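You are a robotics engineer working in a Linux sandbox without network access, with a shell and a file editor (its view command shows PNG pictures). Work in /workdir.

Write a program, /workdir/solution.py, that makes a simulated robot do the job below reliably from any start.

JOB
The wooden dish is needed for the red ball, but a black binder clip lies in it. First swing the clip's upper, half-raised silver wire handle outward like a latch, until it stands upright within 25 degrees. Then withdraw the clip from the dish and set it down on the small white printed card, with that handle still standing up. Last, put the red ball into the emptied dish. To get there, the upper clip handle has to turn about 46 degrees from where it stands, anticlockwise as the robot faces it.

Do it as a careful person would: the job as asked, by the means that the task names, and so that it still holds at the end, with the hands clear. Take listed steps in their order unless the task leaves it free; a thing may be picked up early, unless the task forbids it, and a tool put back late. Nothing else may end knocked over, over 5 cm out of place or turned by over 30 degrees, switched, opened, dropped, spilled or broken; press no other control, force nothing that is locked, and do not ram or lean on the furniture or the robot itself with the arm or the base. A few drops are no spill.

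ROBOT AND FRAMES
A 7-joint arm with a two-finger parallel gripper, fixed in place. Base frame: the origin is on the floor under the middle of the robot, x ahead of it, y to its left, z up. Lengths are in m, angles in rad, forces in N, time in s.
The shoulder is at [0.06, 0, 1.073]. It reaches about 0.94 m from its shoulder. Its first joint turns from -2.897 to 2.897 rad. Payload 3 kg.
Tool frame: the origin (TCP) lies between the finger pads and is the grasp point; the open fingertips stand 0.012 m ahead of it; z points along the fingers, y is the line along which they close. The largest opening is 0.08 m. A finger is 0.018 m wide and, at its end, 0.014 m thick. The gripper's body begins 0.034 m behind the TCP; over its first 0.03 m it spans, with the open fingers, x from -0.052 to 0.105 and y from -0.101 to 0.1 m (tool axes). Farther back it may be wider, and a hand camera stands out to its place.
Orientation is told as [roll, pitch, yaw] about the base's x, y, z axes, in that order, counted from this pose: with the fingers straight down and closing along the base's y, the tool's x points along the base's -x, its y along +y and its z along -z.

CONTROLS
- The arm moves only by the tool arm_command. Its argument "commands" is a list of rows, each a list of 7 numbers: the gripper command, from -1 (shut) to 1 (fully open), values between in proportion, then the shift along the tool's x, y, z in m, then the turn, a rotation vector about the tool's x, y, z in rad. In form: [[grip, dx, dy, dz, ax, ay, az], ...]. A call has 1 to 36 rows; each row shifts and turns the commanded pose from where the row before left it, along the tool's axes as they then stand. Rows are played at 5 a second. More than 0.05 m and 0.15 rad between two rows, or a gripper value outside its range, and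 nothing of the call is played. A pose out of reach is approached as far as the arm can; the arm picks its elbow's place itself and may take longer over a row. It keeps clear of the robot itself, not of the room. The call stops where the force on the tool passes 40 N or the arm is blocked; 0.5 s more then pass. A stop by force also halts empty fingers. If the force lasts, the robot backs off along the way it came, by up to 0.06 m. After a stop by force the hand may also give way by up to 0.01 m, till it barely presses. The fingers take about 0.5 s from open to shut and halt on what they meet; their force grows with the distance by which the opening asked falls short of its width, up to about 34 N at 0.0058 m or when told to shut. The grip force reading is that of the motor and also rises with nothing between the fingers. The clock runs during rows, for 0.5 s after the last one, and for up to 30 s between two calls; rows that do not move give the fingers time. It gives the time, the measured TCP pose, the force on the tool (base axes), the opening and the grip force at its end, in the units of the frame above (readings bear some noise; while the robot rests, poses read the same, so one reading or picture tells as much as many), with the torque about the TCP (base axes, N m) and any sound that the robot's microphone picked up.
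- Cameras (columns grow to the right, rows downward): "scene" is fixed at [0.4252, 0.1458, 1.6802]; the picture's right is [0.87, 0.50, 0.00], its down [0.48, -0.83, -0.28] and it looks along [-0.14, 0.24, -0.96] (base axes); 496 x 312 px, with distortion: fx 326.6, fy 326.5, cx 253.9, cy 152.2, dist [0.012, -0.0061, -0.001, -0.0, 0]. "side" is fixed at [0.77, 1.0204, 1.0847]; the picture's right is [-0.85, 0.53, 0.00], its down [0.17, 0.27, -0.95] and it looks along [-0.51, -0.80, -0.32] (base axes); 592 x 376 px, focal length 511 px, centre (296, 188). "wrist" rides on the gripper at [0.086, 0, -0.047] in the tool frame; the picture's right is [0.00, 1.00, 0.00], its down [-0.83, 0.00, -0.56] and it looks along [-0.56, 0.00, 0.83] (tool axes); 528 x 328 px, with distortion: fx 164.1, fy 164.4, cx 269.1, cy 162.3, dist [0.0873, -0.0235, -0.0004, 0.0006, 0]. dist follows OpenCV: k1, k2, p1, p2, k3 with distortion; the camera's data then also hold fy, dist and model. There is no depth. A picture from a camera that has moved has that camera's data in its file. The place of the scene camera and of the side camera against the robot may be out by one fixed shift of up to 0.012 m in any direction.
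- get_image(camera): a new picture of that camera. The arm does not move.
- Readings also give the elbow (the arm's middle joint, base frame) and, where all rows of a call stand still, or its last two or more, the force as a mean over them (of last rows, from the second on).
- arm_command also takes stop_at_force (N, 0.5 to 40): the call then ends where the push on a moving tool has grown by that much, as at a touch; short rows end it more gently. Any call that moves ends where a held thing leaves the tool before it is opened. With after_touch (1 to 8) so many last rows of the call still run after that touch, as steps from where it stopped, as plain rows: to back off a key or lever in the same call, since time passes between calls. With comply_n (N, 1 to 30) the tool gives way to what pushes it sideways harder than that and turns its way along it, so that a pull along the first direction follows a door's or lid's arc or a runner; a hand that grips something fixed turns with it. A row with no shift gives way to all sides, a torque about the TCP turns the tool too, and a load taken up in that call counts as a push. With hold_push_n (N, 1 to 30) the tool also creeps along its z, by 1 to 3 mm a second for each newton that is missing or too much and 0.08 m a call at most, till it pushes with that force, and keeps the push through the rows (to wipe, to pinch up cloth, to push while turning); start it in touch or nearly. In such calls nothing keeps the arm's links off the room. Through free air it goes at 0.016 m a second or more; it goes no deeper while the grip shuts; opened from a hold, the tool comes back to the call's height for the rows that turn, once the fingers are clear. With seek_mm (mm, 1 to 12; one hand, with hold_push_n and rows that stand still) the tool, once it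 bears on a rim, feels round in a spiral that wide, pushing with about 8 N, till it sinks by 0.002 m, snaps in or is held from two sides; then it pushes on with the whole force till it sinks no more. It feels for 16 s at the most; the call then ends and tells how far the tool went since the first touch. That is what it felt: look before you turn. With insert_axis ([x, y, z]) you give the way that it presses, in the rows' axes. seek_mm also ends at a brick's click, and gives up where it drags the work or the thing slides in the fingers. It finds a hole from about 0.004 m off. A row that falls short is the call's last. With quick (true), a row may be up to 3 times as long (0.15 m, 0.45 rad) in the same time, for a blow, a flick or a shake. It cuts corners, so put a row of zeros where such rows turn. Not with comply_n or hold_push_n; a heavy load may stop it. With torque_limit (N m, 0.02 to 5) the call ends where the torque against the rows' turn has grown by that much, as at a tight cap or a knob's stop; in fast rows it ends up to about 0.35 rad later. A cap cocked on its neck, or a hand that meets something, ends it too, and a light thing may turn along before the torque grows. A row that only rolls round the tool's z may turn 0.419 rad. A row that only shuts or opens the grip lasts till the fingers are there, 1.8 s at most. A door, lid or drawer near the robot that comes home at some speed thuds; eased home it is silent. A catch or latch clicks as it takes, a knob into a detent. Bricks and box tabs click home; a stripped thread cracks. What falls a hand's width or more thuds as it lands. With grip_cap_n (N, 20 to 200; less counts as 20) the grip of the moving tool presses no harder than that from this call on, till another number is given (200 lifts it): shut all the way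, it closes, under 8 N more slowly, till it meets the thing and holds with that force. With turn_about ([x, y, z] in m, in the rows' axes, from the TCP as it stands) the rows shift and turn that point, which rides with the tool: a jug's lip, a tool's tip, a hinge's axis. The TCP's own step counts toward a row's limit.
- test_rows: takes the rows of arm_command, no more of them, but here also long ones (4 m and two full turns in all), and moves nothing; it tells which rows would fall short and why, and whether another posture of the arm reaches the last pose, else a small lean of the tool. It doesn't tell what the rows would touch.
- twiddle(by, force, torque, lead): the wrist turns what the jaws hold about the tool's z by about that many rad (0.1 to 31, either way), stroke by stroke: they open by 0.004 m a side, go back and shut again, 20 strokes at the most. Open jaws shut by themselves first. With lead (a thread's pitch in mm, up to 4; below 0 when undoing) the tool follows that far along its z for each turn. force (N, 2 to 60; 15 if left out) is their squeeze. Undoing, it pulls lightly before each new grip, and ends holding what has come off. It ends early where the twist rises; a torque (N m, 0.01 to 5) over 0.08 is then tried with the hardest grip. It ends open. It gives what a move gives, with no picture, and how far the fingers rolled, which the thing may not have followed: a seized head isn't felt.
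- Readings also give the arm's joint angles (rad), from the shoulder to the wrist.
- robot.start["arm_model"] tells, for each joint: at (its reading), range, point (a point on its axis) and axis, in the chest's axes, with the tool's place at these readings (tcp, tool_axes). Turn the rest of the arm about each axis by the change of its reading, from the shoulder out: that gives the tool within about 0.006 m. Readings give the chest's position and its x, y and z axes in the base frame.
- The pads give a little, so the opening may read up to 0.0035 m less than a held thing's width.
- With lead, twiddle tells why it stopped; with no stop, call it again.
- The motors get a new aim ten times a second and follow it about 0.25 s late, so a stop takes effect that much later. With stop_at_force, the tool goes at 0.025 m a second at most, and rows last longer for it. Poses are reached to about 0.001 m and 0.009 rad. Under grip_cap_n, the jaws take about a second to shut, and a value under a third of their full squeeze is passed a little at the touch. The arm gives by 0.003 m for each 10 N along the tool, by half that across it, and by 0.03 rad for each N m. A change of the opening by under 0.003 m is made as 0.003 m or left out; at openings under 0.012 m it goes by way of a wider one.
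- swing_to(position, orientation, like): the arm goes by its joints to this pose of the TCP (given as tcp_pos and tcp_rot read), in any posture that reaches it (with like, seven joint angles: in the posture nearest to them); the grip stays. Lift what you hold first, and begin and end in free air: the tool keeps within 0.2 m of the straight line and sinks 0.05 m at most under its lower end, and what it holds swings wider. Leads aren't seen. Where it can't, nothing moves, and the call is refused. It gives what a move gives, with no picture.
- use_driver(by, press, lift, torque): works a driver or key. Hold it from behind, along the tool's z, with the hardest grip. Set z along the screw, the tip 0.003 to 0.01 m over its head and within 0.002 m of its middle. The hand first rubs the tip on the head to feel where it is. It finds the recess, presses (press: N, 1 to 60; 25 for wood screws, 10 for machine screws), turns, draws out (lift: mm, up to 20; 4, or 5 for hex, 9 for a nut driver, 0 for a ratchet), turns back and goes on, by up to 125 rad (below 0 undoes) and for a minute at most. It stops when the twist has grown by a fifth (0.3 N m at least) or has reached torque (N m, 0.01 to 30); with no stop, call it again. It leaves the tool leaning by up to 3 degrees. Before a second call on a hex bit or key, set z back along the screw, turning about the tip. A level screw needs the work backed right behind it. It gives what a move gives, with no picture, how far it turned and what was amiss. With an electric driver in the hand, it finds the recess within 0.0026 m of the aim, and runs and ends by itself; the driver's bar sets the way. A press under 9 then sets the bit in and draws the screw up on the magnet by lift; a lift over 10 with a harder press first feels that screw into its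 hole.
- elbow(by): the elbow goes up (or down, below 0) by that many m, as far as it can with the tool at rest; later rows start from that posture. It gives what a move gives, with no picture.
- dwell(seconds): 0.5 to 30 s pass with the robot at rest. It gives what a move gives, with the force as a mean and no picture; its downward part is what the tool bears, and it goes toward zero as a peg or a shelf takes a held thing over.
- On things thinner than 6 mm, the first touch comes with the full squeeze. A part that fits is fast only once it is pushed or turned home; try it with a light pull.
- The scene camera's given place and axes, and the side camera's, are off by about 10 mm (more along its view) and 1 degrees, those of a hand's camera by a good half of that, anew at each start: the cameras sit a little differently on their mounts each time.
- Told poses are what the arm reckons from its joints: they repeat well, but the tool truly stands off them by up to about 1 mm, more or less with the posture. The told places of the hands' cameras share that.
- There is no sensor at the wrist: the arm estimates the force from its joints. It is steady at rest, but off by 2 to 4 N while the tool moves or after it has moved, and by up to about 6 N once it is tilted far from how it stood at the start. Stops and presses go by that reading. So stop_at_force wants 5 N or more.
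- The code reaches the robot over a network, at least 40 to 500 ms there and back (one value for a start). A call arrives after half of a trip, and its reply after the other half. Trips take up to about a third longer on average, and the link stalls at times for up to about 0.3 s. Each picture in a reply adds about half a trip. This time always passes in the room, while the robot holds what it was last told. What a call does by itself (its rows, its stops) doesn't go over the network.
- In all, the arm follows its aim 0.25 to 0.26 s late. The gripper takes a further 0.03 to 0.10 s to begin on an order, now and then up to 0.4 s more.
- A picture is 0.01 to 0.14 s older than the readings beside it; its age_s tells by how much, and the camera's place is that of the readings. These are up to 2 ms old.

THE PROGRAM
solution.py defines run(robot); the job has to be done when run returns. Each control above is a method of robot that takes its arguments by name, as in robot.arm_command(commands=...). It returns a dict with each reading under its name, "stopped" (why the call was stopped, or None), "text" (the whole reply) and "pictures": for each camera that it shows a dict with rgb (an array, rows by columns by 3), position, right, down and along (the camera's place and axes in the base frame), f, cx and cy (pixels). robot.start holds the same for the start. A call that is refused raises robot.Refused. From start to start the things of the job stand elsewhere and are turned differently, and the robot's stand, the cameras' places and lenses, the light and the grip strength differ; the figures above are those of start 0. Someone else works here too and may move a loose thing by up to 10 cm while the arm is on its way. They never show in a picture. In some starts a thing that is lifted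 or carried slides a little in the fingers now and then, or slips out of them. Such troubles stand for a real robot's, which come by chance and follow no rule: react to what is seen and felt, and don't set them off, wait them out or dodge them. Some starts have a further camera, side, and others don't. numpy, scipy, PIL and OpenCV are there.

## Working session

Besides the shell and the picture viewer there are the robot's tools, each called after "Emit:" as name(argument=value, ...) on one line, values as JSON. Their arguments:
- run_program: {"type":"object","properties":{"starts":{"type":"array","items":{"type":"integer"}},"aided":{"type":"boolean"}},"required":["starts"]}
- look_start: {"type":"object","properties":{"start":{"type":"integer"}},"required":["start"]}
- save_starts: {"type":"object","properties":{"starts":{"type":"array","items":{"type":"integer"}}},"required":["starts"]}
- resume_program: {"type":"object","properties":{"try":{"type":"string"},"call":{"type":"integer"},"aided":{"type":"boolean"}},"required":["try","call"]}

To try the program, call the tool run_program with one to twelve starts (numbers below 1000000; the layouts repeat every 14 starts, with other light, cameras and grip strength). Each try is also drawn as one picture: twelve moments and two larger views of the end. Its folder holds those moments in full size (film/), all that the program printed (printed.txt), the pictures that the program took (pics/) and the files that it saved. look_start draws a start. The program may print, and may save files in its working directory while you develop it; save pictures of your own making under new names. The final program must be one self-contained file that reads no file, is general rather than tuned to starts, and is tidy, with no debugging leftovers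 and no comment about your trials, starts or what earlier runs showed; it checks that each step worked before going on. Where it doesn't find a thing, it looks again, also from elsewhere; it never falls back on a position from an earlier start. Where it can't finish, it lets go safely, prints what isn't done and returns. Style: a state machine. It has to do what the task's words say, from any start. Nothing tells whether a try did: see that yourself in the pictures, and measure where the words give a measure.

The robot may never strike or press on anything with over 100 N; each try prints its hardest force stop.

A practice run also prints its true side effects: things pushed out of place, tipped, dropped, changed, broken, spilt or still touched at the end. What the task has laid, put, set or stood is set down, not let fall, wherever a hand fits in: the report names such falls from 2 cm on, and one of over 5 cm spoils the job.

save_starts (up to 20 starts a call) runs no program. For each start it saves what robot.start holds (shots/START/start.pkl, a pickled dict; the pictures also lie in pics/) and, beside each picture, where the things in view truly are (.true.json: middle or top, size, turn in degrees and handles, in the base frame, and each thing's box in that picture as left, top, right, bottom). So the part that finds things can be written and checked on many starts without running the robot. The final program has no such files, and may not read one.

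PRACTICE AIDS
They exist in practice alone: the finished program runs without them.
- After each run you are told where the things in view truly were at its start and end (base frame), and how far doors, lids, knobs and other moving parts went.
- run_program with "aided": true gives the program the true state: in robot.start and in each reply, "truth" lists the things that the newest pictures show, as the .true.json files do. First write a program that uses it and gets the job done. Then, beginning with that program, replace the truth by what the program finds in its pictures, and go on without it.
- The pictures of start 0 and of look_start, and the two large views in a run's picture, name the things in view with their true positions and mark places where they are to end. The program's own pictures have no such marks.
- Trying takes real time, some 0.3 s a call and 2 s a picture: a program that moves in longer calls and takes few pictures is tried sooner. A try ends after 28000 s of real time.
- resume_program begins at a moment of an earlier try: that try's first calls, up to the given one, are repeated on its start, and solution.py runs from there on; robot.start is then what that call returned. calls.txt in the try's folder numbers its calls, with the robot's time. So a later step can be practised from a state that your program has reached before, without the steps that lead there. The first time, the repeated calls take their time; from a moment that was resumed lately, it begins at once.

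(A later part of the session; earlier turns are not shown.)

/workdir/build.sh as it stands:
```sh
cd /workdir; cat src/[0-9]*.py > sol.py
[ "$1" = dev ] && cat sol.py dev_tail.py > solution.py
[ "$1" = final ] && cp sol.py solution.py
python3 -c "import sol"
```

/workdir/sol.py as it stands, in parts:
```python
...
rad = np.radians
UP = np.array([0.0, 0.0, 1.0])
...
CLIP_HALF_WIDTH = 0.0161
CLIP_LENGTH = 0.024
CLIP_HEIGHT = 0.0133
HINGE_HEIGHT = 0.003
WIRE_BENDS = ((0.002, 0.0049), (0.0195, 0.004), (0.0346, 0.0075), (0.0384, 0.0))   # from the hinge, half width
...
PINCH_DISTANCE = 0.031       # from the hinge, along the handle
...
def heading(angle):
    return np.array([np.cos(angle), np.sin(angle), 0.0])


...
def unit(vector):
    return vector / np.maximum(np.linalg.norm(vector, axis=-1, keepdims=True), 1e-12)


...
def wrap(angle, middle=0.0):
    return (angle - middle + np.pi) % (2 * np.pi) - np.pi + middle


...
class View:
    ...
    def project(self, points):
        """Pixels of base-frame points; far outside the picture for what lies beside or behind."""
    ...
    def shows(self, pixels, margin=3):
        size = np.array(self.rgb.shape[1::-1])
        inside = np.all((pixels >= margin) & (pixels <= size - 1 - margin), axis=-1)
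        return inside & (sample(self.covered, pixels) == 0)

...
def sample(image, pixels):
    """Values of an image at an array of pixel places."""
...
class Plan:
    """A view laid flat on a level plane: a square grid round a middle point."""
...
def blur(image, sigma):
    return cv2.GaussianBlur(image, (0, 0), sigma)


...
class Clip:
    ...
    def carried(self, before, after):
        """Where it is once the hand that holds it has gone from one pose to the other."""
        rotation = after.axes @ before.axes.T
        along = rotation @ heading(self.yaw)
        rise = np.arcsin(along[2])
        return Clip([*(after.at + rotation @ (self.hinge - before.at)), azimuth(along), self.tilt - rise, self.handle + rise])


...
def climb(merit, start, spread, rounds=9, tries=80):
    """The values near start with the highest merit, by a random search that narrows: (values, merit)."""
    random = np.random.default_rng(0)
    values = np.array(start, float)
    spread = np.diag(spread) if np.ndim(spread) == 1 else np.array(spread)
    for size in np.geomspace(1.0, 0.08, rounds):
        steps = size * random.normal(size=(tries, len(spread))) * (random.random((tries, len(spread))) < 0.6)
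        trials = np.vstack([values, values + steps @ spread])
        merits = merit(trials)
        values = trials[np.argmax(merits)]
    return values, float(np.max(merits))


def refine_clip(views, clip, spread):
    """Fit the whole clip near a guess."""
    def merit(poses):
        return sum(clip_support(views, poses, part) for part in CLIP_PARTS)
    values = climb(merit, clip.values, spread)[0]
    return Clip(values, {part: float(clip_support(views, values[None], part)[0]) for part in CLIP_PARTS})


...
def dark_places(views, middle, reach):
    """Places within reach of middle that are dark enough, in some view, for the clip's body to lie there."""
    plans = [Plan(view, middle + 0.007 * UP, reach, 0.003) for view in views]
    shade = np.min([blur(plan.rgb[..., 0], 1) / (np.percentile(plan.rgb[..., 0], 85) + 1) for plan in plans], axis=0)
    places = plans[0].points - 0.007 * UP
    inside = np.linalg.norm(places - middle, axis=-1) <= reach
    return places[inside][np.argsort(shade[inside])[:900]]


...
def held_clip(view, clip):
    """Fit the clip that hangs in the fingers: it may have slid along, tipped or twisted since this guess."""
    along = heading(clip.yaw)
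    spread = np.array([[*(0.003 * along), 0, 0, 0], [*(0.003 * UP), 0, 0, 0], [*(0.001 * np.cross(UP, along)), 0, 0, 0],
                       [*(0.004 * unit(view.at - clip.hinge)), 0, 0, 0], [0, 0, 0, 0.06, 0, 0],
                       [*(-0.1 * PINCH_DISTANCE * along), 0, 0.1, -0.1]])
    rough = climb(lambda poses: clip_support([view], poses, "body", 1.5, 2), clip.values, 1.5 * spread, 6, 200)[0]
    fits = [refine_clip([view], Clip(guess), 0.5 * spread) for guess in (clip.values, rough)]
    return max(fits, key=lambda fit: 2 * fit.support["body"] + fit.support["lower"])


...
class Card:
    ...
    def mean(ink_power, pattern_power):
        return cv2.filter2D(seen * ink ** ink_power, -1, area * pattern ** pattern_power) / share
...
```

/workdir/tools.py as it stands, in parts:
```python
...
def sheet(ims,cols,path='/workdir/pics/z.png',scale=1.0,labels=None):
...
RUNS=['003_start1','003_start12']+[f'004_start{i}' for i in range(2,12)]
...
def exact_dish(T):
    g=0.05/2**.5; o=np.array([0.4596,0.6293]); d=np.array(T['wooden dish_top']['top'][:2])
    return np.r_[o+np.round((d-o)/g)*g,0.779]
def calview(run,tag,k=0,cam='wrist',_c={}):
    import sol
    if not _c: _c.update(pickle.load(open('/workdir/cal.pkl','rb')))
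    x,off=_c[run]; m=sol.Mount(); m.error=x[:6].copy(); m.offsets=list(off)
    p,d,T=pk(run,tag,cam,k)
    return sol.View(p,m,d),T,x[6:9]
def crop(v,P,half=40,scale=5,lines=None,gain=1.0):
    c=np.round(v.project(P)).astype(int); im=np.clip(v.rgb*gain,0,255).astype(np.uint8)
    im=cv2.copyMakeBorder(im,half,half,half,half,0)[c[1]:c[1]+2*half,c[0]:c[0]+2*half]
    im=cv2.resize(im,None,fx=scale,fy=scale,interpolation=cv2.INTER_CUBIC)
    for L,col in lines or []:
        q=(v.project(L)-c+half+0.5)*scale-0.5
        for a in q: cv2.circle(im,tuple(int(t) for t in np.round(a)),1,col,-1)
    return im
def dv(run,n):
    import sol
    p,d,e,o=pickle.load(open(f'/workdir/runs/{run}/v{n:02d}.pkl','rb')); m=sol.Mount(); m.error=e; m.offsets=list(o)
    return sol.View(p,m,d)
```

View /workdir/pics/z.png

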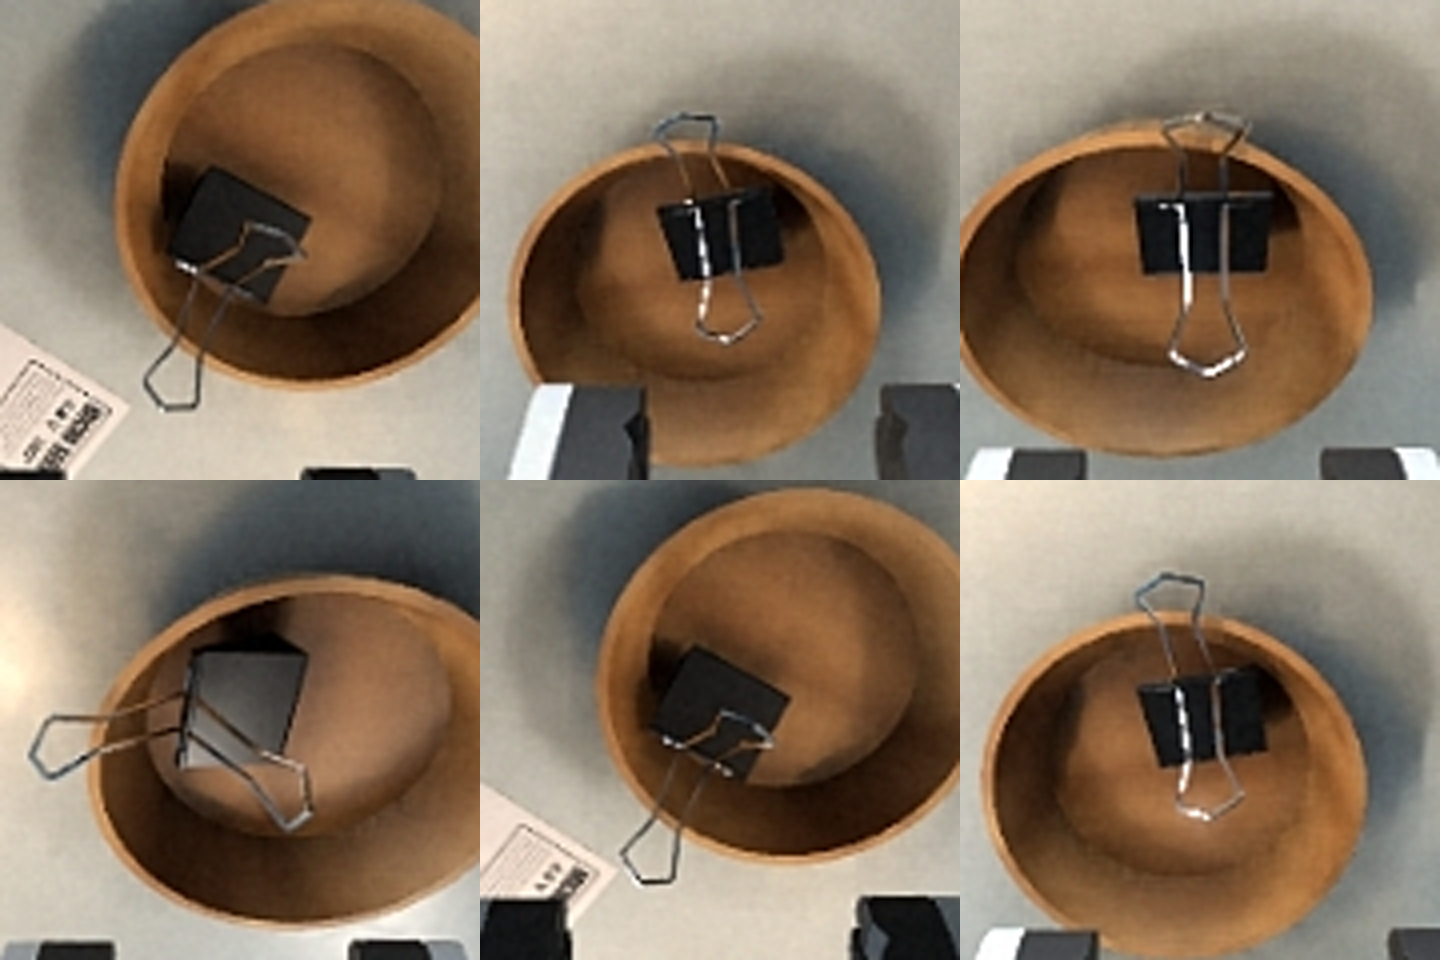

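```bash
cd /workdir
cp -r src src_v1; cat t_clip.py; cat t_hand.py | head -30; grep -n "picture" runs/010_start31/log.txt | grep -o "picture [0-9]*\|'wooden d', \[[^]]*\]" | tr '\n' ' ' | cut -c1-1500; grep "move" runs/010_start31/log.txt | sed -n 6,14p | cut -c1-150
```

```text
from tools import *
from sol import *
import time
def show(c,O): return np.r_[1000*(c.hinge-O),np.degrees(c.values[3:])]
for run in RUNS:
    V=[]
    for tag in ['dish1','dish3','dish5','dish7']:
        v,T,D=calview(run,tag); V.append(v)
    O=exact_dish(T)-0.0085*heading(rad(-45)); O[2]=.757
    t=time.time(); c,s=find_clip(V,D-UP*0.0235,0.028)
    print(run[4:],show(c,O),np.array(list(s.values())),'%.1fs'%(time.time()-t))
from tools import *
from sol import *
np.set_printoptions(precision=1)
for run in RUNS:
    v,T,D=calview(run,'held'); p,d,_=pk(run,'held'); h=T['upper clip handle']; b=T['binder clip']
    tcp,A=np.array(d['tcp_pos']),tool_axes(d); hl=A.T@(np.array(h['pivot'])-tcp); yaw0=rad(b['yaw']+90); a0=rad(h['now']+6.5)
    o=[]
    for tag in('lifted','overcard'):
        v,T,D=calview(run,tag); p,d,_=pk(run,tag); tcp2,A2=np.array(d['tcp_pos']),tool_axes(d)
        yaw=yaw0+azimuth((A2@A.T)[:,0]); g=Clip([*(tcp2+A2@hl),yaw,0,a0]); u=heading(yaw); side=np.cross(UP,u)
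        sp=np.zeros((6,6)); sp[0,:3]=.003*u; sp[1,:3]=.003*UP; sp[2,:3]=.0007*side; sp[3,3]=.03; sp[4,4]=.1; sp[5,5]=.05
        sp=np.vstack([sp,np.r_[.004*unit(v.at-g.hinge),0,0,0],np.r_[-.031*.1*u,0,.1,-.1]])
        def merit(P): return 2*clip_support([v],P,'body')+clip_support([v],P,'lower')+.5*clip_support([v],P,'upper')
        def rough(P): return clip_support([v],P,'body',1.5,2)
        x=climb(rough,g.values,1.5*sp,rounds=6,tries=200)[0]
        x,m=climb(merit,x,.5*sp,rounds=10,tries=150)
        e=x[:3]-T['upper clip handle']['pivot']; s=x[:3]-g.hinge
        o.append('err %s slid %s tilt %.0f(%s) m %.2f'%(1000*np.array([e@u,e@side,e[2]]),1000*np.array([s@u,s[2]]),np.degrees(x[4]),T['binder clip']['tilt'],m))
    print(run[4:],*o)
picture 1 'wooden d', [0.495, 0.665, 0.754] 'wooden d', [0.495, 0.665, 0.765] picture 2 'wooden d', [0.495, 0.665, 0.754] 'wooden d', [0.495, 0.665, 0.765] picture 3 'wooden d', [0.495, 0.665, 0.754] 'wooden d', [0.495, 0.665, 0.765] picture 4 'wooden d', [0.495, 0.665, 0.754] 'wooden d', [0.495, 0.665, 0.765] picture 5 'wooden d', [0.495, 0.665, 0.754] 'wooden d', [0.495, 0.665, 0.765] picture 6 'wooden d', [0.495, 0.665, 0.754] 'wooden d', [0.495, 0.665, 0.765] picture 7 'wooden d', [0.494, 0.666, 0.754] 'wooden d', [0.494, 0.666, 0.765] picture 8 'wooden d', [0.494, 0.666, 0.754] 'wooden d', [0.494, 0.666, 0.765] picture 9 'wooden d', [0.494, 0.666, 0.754] 'wooden d', [0.494, 0.666, 0.765] picture 10 'wooden d', [0.494, 0.666, 0.754] 'wooden d', [0.494, 0.666, 0.765] picture 11 'wooden d', [0.494, 0.666, 0.754] 'wooden d', [0.494, 0.666, 0.765] picture 12 'wooden d', [0.494, 0.666, 0.754] 'wooden d', [0.494, 0.666, 0.765] picture 13 'wooden d', [0.494, 0.666, 0.754] 'wooden d', [0.494, 0.666, 0.765] picture 14 'wooden d', [0.494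, 0.666, 0.754] 'wooden d', [0.494, 0.666, 0.765] picture 15 'wooden d', [0.494, 0.666, 0.754] 'wooden d', [0.494, 0.666, 0.765] picture 16 'wooden d', [0.494, 0.666, 0.754] 'wooden d', [0.494, 0.666, 0.765] picture 17 'wooden d', [0.494, 0.666, 0.754] 'wooden d', [0.494, 0.666, 0.765] picture 18 'wooden d', [0.494, 0.666, 0.754] picture 19 'wooden d', [0.494, 0.666, 0.754] picture 20 'wooden d', [0.494, 0.666, 0.754] 'wooden d', [0.494, 0.666, 0.76
  move 1 {} Pose([0.5111 0.641  0.8545] yaw -33 lean [20. 17.]) gap 0.0342 F [0.3, 0.2, 0.1] q4,7 1.15 1.471  
  move 6 {} Pose([0.5248 0.635  0.8188] yaw -44 lean [28. 29.]) gap 0.0342 F [0.7, -1.2, 0.0] q4,7 0.962 1.491  
  move 11 {'stop_at_force': 12} Pose([0.5029 0.6565 0.7814] yaw -44 lean [28. 29.]) gap 0.0342 F [0.2, -1.5, 0.3] q4,7 0.876 1.484  
  move 1 {'grip_cap_n': 20} Pose([0.503  0.6565 0.7815] yaw -44 lean [28. 29.]) gap 0.0162 F [0.2, -1.5, 0.3] q4,7 0.876 1.484  
  move 12 {'stop_at_force': 18} Pose([0.4857 0.6734 0.7881] yaw -44 lean [-3. -3.]) gap 0.0162 F [0.5, -1.0, 3.5] q4,7 0.621 1.913  
  move 1 {} Pose([0.4854 0.6732 0.7865] yaw -44 lean [-3. -3.]) gap 0.0342 F [-0.3, -0.5, 1.0] q4,7 0.628 1.915  
  move 10 {'stop_at_force': 15} Pose([0.4848 0.6733 0.8258] yaw -44 lean [-3. -3.]) gap 0.0342 F [-0.9, -1.1, -0.5] q4,7 0.712 1.922  
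  move 10 {} Pose([0.4867 0.6699 0.8497] yaw 6 lean [0. 0.]) gap 0.0342 F [-0.6, 0.0, 0.7] q4,7 0.831 1.047  
  move 13 {} Pose([0.4881 0.6681 0.8499] yaw 86 lean [-0.  0.]) gap 0.0342 F [0.8, -0.3, 1.2] q4,7 0.824 -0.302  
```

```bash
cd /workdir && cat > src/30_clip.py <<'EOF'


# ---------------------------------------------------------------- the clip

CLIP_SECTION = np.array([[0.001, 0, 0.0012], [-CLIP_LENGTH, 0, CLIP_HEIGHT], [-CLIP_LENGTH, 0, 0]]) - HINGE_HEIGHT * UP
CLIP_BODY = np.array([corner + [0, side * CLIP_HALF_WIDTH, 0] for side in (-1, 1) for corner in CLIP_SECTION])
CLIP_MIDDLE = CLIP_BODY.mean(axis=0)


class Clip:
    """The clip's hinge, its yaw, roll and pitch, and the angle between its handles.

    In its own axes, x runs along the lower handle and y along the hinge."""

    def __init__(self, values, support=None):
        self.values = np.array(values, float)
        self.hinge = self.values[:3]
        self.yaw, self.roll, self.pitch, self.handle = self.values[3:]
        self.axes = Rotation.from_euler("ZXY", self.values[3:6]).as_matrix()
        self.tilt = np.arccos(min(self.axes[2, 2], 1.0))
        self.body = self.hinge + CLIP_BODY @ self.axes.T
        self.middle = self.body.mean(axis=0)
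        self.support = support

    @property
    def is_sure(self):
        return self.support["body"] > 0.3 and self.support["lower"] > 0.27

    @property
    def lowest(self):
        tips = [self.hinge + WIRE_BENDS[-1][0] * self.axes[:, 0], self.on_handle(WIRE_BENDS[-1][0])]
        return min(point[2] for point in (*self.body, *tips))

    def on_handle(self, distance):
        return self.hinge + self.axes @ [distance * np.cos(self.handle), 0, distance * np.sin(self.handle)]

    def carried(self, before, after):
        """Where it is once the hand that holds it has gone from one pose to the other."""
        rotation = after.axes @ before.axes.T
        angles = Rotation.from_matrix(rotation @ self.axes).as_euler("ZXY")
        return Clip([*(after.at + rotation @ (self.hinge - before.at)), *angles, self.handle])


def strokes(lines, spacing=0.0026):
    """Points along straight lines, each with its line's direction and the vectors that come with that line."""
    rows = []
    for start, end, *vectors in lines:
        run = np.subtract(end, start)
        count = max(3, round(np.linalg.norm(run) / spacing))
        rows += [(start + run * (i + 0.5) / count, unit(run), *vectors) for i in range(count)]
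    return np.array(rows, float).transpose(1, 0, 2)


def body_edges():
    """The body's edges, each with the normals of the face to its left and of the face to its right."""
    normals = {}
    for face in ((0, 1, 2), (5, 4, 3), (0, 3, 4, 1), (1, 4, 5, 2), (2, 5, 3, 0)):
        a, b, c = CLIP_BODY[list(face[:3])]
        for edge in zip(face, np.roll(face, -1)):
            normals[edge] = unit(np.cross(b - a, c - b))
    return strokes([(CLIP_BODY[i], CLIP_BODY[j], normals[i, j], normals[j, i]) for i, j in normals if i < j])


def wire_lines(height):
    return strokes([((a[0], side * a[1], height), (b[0], side * b[1], height))
                    for side in (-1, 1) for a, b in zip(WIRE_BENDS, WIRE_BENDS[1:])])


CLIP_PARTS = {"body": body_edges(), "lower": wire_lines(0.001 - HINGE_HEIGHT), "upper": wire_lines(0.0)}


def clip_support(views, poses, part, slack=0.0, thinning=1):
    """For each row of poses, from 0 to 1: how clearly the views show the body's outline, or one of the wires."""
    angles = poses[:, 3:6] - poses[:, 6:] * [0, 0, part == "upper"]
    axes = Rotation.from_euler("ZXY", angles).as_matrix().transpose(0, 2, 1)
    points, directions, *normals = (rows[::thinning] @ axes for rows in CLIP_PARTS[part])
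    points = points + poses[:, None, :3]
    total, count = 0.0, 1e-3
    for view in views:
        pixels = view.project(points)
        along = unit(view.project(points + 0.001 * directions) - pixels)
        across = ((1.2 if part == "body" else 1.7) + slack) * along[..., ::-1] * [1, -1]
        left, right = sample(view.smooth, pixels + across), sample(view.smooth, pixels - across)
        contrast = np.linalg.norm(left - right, axis=-1) / 2
        if part == "body":
            left_shows, right_shows = (np.sum(normal * (view.at - points), axis=-1) > 0 for normal in normals)
            counts = left_shows != right_shows
            contrast *= np.where((left[..., 0] < right[..., 0]) == left_shows, 1, 0.2)
        else:
            ridge = np.linalg.norm(sample(view.smooth, pixels) - (left + right) / 2, axis=-1)
            contrast, counts = 2 * np.maximum(ridge - 0.8 * contrast, 0), np.ones(contrast.shape)
        total = total + np.sum(np.where(view.shows(pixels), contrast / (contrast + 16), 0.1) * counts, axis=1)
        count = count + np.sum(counts, axis=1)
    return total / count


def climb(merit, start, spread, rounds=9, tries=80):
    """The values near start with the highest merit, by a random search that narrows: (values, merit)."""
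    random = np.random.default_rng(0)
    values = np.array(start, float)
    spread = np.diag(spread) if np.ndim(spread) == 1 else np.array(spread)
    for size in np.geomspace(1.0, 0.08, rounds):
        steps = size * random.normal(size=(tries, len(spread))) * (random.random((tries, len(spread))) < 0.6)
        trials = np.vstack([values, values + steps @ spread])
        merits = merit(trials)
        values = trials[np.argmax(merits)]
    return values, float(np.max(merits))


def refine_clip(views, clip, spread):
    """Fit the whole clip near a guess."""
    def merit(poses):
        return sum(clip_support(views, poses, part) for part in CLIP_PARTS)
    values = climb(merit, clip.values, spread)[0]
    return Clip(values, {part: float(clip_support(views, values[None], part)[0]) for part in CLIP_PARTS})


def with_best_handle(views, values):
    poses = np.tile(values, (70, 1))
    poses[:, 6] = rad(np.linspace(14, 152, 70))
    return Clip(poses[np.argmax(clip_support(views, poses, "upper"))])


def dark_places(views, middle, reach):
    """Places within reach of middle that are dark enough, in some view, for the clip's body to lie there."""
    plans = [Plan(view, middle + 0.007 * UP, reach, 0.003) for view in views]
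    shade = np.min([blur(plan.rgb[..., 0], 1) / (np.percentile(plan.rgb[..., 0], 85) + 1) for plan in plans], axis=0)
    places = plans[0].points - 0.007 * UP
    inside = np.linalg.norm(places - middle, axis=-1) <= reach
    return places[inside][np.argsort(shade[inside])[:900]]


def find_clip(views, middle, reach):
    """The best fit of a clip that lies flat on the level of middle, with its body within reach of it."""
    poses = np.array([[*(place + HINGE_HEIGHT * UP + CLIP_LENGTH / 2 * heading(yaw)), yaw, 0, 0, 0]
                      for place in dark_places(views, middle, reach) for yaw in rad(np.arange(-180, 180, 12))])
    rough = np.concatenate([clip_support(views, chunk, "body", slack=1.5, thinning=4)
                            for chunk in np.array_split(poses, len(poses) // 4000 + 1)])

    def merit(trials):
        return 2 * clip_support(views, trials, "body", 0.4, 2) + clip_support(views, trials, "lower", 0.4, 2)
    fits = []
    for _ in range(12):
        guess = poses[np.argmax(rough)]
        fits.append(climb(merit, guess, [0.002, 0.002, 0.001, 0.1, 0, 0, 0], rounds=6))
        alike = (np.linalg.norm(poses[:, :2] - guess[:2], axis=1) < 0.006) & (abs(wrap(poses[:, 3] - guess[3])) < 0.4)
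        rough[alike] = -1
    values = max(fits, key=lambda fit: fit[1])[0]
    return refine_clip(views, with_best_handle(views, values), [0.0007, 0.0007, 0.0007, 0.03, 0, 0, 0.04])


def held_clip(view, clip):
    """Fit the clip that hangs in the fingers: it may have slid along, tipped or twisted since this guess."""
    along, side, up = clip.axes.T
    shifts = (0.003 * along, 0.003 * up, 0.001 * side, 0.004 * unit(view.at - clip.hinge))
    spread = np.array([*([*shift, 0, 0, 0, 0] for shift in shifts), [0, 0, 0, 0.06, 0, 0, 0],
                       [*(-0.1 * PINCH_DISTANCE * along), 0, 0, 0.1, 0]])
    rough = climb(lambda poses: clip_support([view], poses, "body", 1.5, 2), clip.values, 1.5 * spread, 6, 200)[0]
    fits = [refine_clip([view], Clip(guess), 0.5 * spread) for guess in (clip.values, rough)]
    return max(fits, key=lambda fit: 2 * fit.support["body"] + fit.support["lower"])
EOF
sh build.sh; cat > t_clip.py <<'EOF'
from tools import *
from sol import *
import time
def show(c,O): return np.r_[1000*(c.hinge-O),np.degrees(c.values[3:])].round(1)
for run in RUNS:
    V=[]
    for tag in ['dish1','dish3','dish5','dish7']:
        v,T,D=calview(run,tag); V.append(v)
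    O=exact_dish(T)-0.0085*heading(rad(-45)); O[2]=.757
    t=time.time(); c=find_clip(V,D-UP*0.0235,0.028); t=time.time()-t
    V=[calview(run,tag)[0] for tag in ('placed0','placed1')]; T=calview(run,'placed0')[1]; O2=np.array(T['upper clip handle']['pivot'])
    c2=find_clip(V,O2-UP*.003,.03); c2.values[3]=wrap(c2.values[3]-rad(T['binder clip']['yaw']+90)); c2.values[6]-=rad(T['upper clip handle']['now']+6.5)
    print(run[4:],show(c,O),np.array(list(c.support.values())),'%.1fs'%t,show(c2,O2),np.array(list(c2.support.values())))
EOF
python3 t_clip.py
```

```text
start1 [  0.   -0.2   0.5 -44.8   0.    0.   51.2] [0.46 0.69 0.51] 0.8s [-0.3  0.4 -0.   2.3  0.   0.  32.7] [0.78 0.69 0.5 ]
start12 [ -0.1  -0.4   0.3 -44.3   0.    0.   50.8] [0.46 0.54 0.4 ] 0.8s [-0.4  0.3  0.5  0.3  0.   0.  27.6] [0.68 0.68 0.42]
start2 [ -0.7  -0.3  -0.4 -44.8   0.    0.   50.9] [0.41 0.57 0.54] 0.8s [-0.7  0.5  0.   0.7  0.   0.   0.1] [0.69 0.6  0.46]
start3 [ -0.3  -0.1   0.3 -44.5   0.    0.   50.8] [0.46 0.64 0.51] 0.8s [-0.6  0.9  0.1  0.1  0.   0.   0.3] [0.75 0.7  0.5 ]
start4 [ -0.2  -0.3  -0.3 -45.    0.    0.   51.1] [0.38 0.49 0.34] 0.8s [-1.5  0.6 -0.3 -1.2  0.   0.  -0.7] [0.56 0.59 0.46]
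start5 [  0.2  -0.4  -0.1 -45.3   0.    0.   51. ] [0.47 0.65 0.46] 0.8s [ 0.1 -0.1  0.2 -0.1  0.   0.  30.7] [0.67 0.77 0.52]
start6 [ -0.1  -0.1  -0.5 -44.2   0.    0.   51. ] [0.47 0.63 0.42] 0.8s [-0.4  0.   0.4  1.   0.   0.   0.5] [0.71 0.71 0.58]
start7 [ -0.7   0.3   0.  -44.7   0.    0.   50.9] [0.44 0.68 0.51] 0.8s [-1.   0.4 -0.3  0.   0.   0.   0.4] [0.66 0.62 0.56]
start8 [  0.   -0.4  -0.2 -44.7   0.    0.   51.1] [0.48 0.68 0.53] 0.8s [-0.8  0.2  0.3  0.3  0.   0.  -0.2] [0.69 0.63 0.61]
start9 [ -1.   -0.   -0.7 -43.8   0.    0.   51.6] [0.47 0.56 0.35] 0.8s [-0.5  0.6 -0.8  0.8  0.   0.   0.5] [0.64 0.64 0.53]
start10 [ -0.5   0.3  -1.3 -44.7   0.    0.   50.6] [0.43 0.64 0.39] 0.8s [-1.2  0.2  0.1  0.5  0.   0.   0.4] [0.76 0.65 0.5 ]
start11 [  0.6  -0.5   0.1 -44.6   0.    0.   50.9] [0.46 0.67 0.51] 0.8s [0.4 0.1 0.5 0.2 0.  0.  0.5] [0.73 0.61 0.72]
```

```bash
cd /workdir && cat >> tools.py <<'EOF'
def groups(run):
    "(state, picture numbers, truth list) before each find_clip"
    import ast
    out=[];ns=[];st='';T={}
    for l in open(f'/workdir/runs/{run}/log.txt'):
        if l.startswith('STATE'): st=l.split()[1]; ns=[]
        if l.startswith('  picture'):
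            ns.append(int(l.split()[1])); 
            for t in ast.literal_eval(l[l.index('['):]): T[t[0]+('T' if t[3] is not None else '')]=t
        if 'find_clip' in l: out.append((st,list(ns),dict(T)))
    return out
EOF
cat > t_clip.py <<'EOF'
from tools import *
from sol import *
import time,sys
R={}
for run in sorted(glob.glob('runs/009*')+glob.glob('runs/010*')):
    run=run[5:]
    for st,ns,T in groups(run):
        if st=='seek_clip' or T['binder cT'][3]>3: continue
        V=[dv(run,n) for n in ns]; m=dv(run,ns[-1]+(st=='study_dish')).mount
        for v in V: v.mount=m
        O=np.array(T['upper cl'][1]); dish=O[2]>.755
        c=find_clip(V,O-UP*.003,.03)
        e=np.r_[1000*(c.hinge-O),np.degrees(wrap(c.yaw-rad(T['binder cT'][2]+90))),np.degrees(c.handle)-6.5-T['upper cl'][2],list(c.support.values())]
        R.setdefault((st,dish),[]).append(e)
        if abs(e[:5]).max()>4: print(run,st,ns,e)
for k,e in R.items():
    e=np.array(e); print(k,len(e),'mean',e.mean(0),'sd',e.std(0)[:5],'min',e.min(0)[5:])
EOF
python3 t_clip.py
```

```text
009_start17 inspect_clip [7, 8] [ -0.36   0.14  -0.14   1.28 -29.49   0.42   0.53   0.25]
('study_dish', np.True_) 21 mean [-0.28  0.22 -0.37  0.39  0.46  0.46  0.59  0.46] sd [0.64 0.44 0.45 0.52 0.34] min [0.38 0.46 0.31]
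('inspect_clip', np.True_) 23 mean [-0.48 -0.01 -0.53  0.48 -0.59  0.43  0.64  0.52] sd [0.59 0.31 0.52 0.52 6.18] min [0.35 0.42 0.25]
('inspect_clip', np.False_) 43 mean [-0.46 -0.21 -0.16  0.47 -0.08  0.73  0.67  0.62] sd [0.53 0.55 0.53 0.64 0.44] min [0.62 0.49 0.41]
```

```bash
cd /workdir && cat > t.py <<'EOF'
from tools import *
from sol import *
import sol
def wire(c):
    ax=Rotation.from_euler("ZXY",[c.yaw,c.roll,c.pitch-c.handle]).as_matrix(); return c.hinge+CLIP_PARTS['upper'][0]@ax.T
ims=[]
def go(V,O):
    c=find_clip(V,O-UP*.003,.03)
    P=np.tile(c.values,(36,1)); P[:,6]=rad(np.arange(36)*4+14)
    for v in V:
        print((100*clip_support([v],P,'upper')).astype(int)); ims.append(crop(v,O+.015*UP,45,5,[(wire(c)[::2],(0,255,0))]))
go([dv('009_start17',n) for n in (7,8)],np.array([.489,.67,.757]))
for run in RUNS[:2]:
  go([calview(run,t)[0] for t in ('placed0','placed1')],np.array(calview(run,'placed0')[1]['upper clip handle']['pivot']))
sheet(ims,3)
EOF
python3 t.py
```

```text
[ 8  7  6  5  7  7  7  5  5  7  8  5 13 13 11 10 12 13  9  9  9  4  5  3  2  1  2  2  2  0  1  2  3  0  1  1]
[ 3  2  2  6  8  3  5  7  6  3  4  6  4  1  4  5  6 11  4  5  4 11  3  4  3  1  1  2  4  7  7  6  7  7  5  6]
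[44 45 48 46 42 44 45 46 47 46 43 47 50 50 48 51 56 49 58 62 67 68 49 52 45 55 54 26 75  8  0  1  3  0  1  6]
[17 13 13 10 18 23 21  7 10 13 19 16 12 14 16 18 13 14 16 11 22 32 16 15 19 17 15 13 14  8 16 12  9  8  6  6]
[44 43 39 39 37 36 37 36 36 37 38 43 44 46 47 43 38 38 41 53 49 50 43 42 40 37 44 24 38  4  2  3  3  2  2  0]
[11 10  8  7 12 14 11  7  7  6  7  6  5  4  5  3  2  4  0  1  2 22 10  6  6  9  6  8  3  4  4 10  7  6  6 15]
```

View /workdir/pics/z.png

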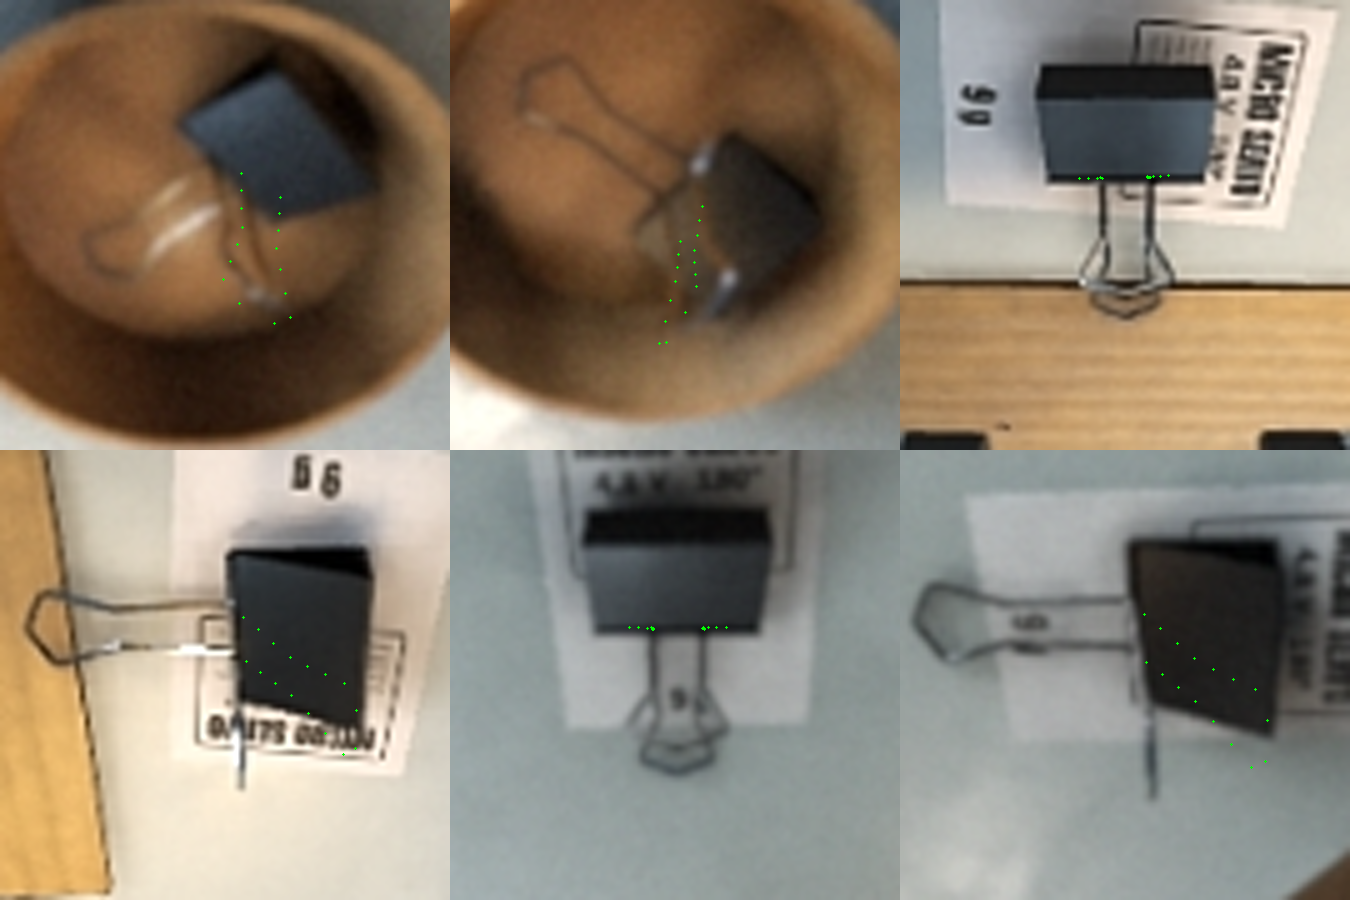

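```bash
cd /workdir && cat > t.py <<'EOF'
from tools import *
from sol import *
out=[]
for run in sorted(glob.glob('runs/009*')+glob.glob('runs/010*')):
    run=run[5:]
    for st,ns,T in groups(run):
        if st=='seek_clip' or T['binder cT'][3]>3: continue
        O=np.array(T['upper cl'][1])
        if O[2]<.755: continue
        V=[dv(run,n) for n in ns]; m=dv(run,ns[-1]+(st=='study_dish')).mount
        for v in V: v.mount=m
        c=find_clip(V,O-UP*.003,.03); true=T['upper cl'][2]+6.5
        A=np.arange(14,152,1.); P=np.tile(c.values,(len(A),1)); P[:,6]=rad(A)
        s=clip_support(V,P,'upper'); near=abs(A-true)<3; far=abs(A-true)>10
        out.append((s[near].max()-s[far].max(),run,st,s[near].max(),s[far].max(),A[far][s[far].argmax()]-true))
for o in sorted(out)[:12]: print(o[1],o[2],np.array(o[3:]))
EOF
python3 t.py
```

```text
009_start17 inspect_clip [  0.28   0.24 -29.2 ]
009_start23 inspect_clip [  0.41   0.31 -28.9 ]
009_start17 study_dish [  0.31   0.21 -31.8 ]
010_start38 inspect_clip [  0.35   0.23 -28.8 ]
009_start19 inspect_clip [  0.34   0.21 -29.  ]
010_start38 study_dish [  0.34   0.19 -30.8 ]
009_start19 study_dish [  0.33   0.18 -31.8 ]
009_start15 inspect_clip [  0.39   0.22 -28.  ]
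010_start28 study_dish [  0.41   0.23 -33.8 ]
009_start15 inspect_clip [ 0.43  0.23 12.8 ]
009_start22 study_dish [ 0.38  0.19 17.2 ]
009_start15 study_dish [  0.41   0.21 -30.8 ]
```

```bash
cd /workdir && cat > t.py <<'EOF'
from tools import *
from sol import *
def sup(views,poses,step):
    angles = poses[:, 3:6] - poses[:, 6:] * [0, 0, 1]
    axes = Rotation.from_euler("ZXY", angles).as_matrix().transpose(0, 2, 1)
    points, directions = (rows @ axes for rows in CLIP_PARTS['upper']); points = points + poses[:, None, :3]; o=[]
    for view in views:
        pixels = view.project(points); along = unit(view.project(points + 0.001 * directions) - pixels)
        across = step * along[..., ::-1] * [1, -1]
        left, right = sample(view.smooth, pixels + across), sample(view.smooth, pixels - across)
        contrast = np.linalg.norm(left - right, axis=-1) / 2
        ridge = np.linalg.norm(sample(view.smooth, pixels) - (left + right) / 2, axis=-1)
        contrast = 2 * np.maximum(ridge - 0.8 * contrast, 0); o.append(contrast/(contrast+16))
    return np.array(o)  # view,pose,point
def halves(s): n=s.shape[-1]//2; return s[...,:n].mean(-1),s[...,n:].mean(-1)
F={'mean':lambda s:s.mean((0,2)),'geo':lambda s:np.sqrt(np.prod([h.mean(0) for h in halves(s)],0)),'geoview':lambda s:np.sqrt(np.prod(halves(s),0)).mean(0),'min':lambda s:np.min(halves(s),0).mean(0),'allgeo':lambda s:np.exp(np.log(np.array(halves(s))+.02).mean((0,1)))}
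out={}
for run in sorted(glob.glob('runs/009*')+glob.glob('runs/010*')):
    run=run[5:]
    for st,ns,T in groups(run):
        if st=='seek_clip' or T['binder cT'][3]>3: continue
        O=np.array(T['upper cl'][1])
        V=[dv(run,n) for n in ns]; m=dv(run,ns[-1]+(st=='study_dish')).mount
        for v in V: v.mount=m
        c=find_clip(V,O-UP*.003,.03); true=T['upper cl'][2]+6.5
        A=np.arange(14,152,1.); P=np.tile(c.values,(len(A),1)); P[:,6]=rad(A); near=abs(A-true)<3; far=abs(A-true)>10
        for step in (1.7,2.2):
          S=sup(V,P,step)
          for k,f in F.items():
            s=f(S); out.setdefault((step,k),[]).append((s[near].max()/s[far].max(),s[near].max(),s[far].max()))
for k,o in out.items(): o=np.array(o); print(k,np.sort(o[:,0])[:6],o[:,1].min().round(2),o[:,2].max().round(2))
EOF
python3 t.py
```

```text
(1.7, 'mean') [1.13 1.31 1.47 1.53 1.61 1.64] 0.28 0.39
(1.7, 'geo') [1.15 1.31 1.5  1.6  1.62 1.64] 0.28 0.39
(1.7, 'geoview') [1.18 1.25 1.52 1.66 1.67 1.67] 0.27 0.37
(1.7, 'min') [1.23 1.29 1.45 1.46 1.53 1.65] 0.19 0.33
(1.7, 'allgeo') [1.36 1.45 1.45 1.72 1.72 1.73] 0.29 0.37
(2.2, 'mean') [1.19 1.29 1.3  1.39 1.41 1.45] 0.33 0.46
(2.2, 'geo') [1.21 1.27 1.35 1.39 1.41 1.44] 0.33 0.46
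(2.2, 'geoview') [1.24 1.28 1.33 1.4  1.41 1.42] 0.33 0.45
(2.2, 'min') [1.06 1.17 1.28 1.32 1.36 1.37] 0.23 0.4
(2.2, 'allgeo') [1.25 1.35 1.42 1.43 1.44 1.48] 0.35 0.45
```

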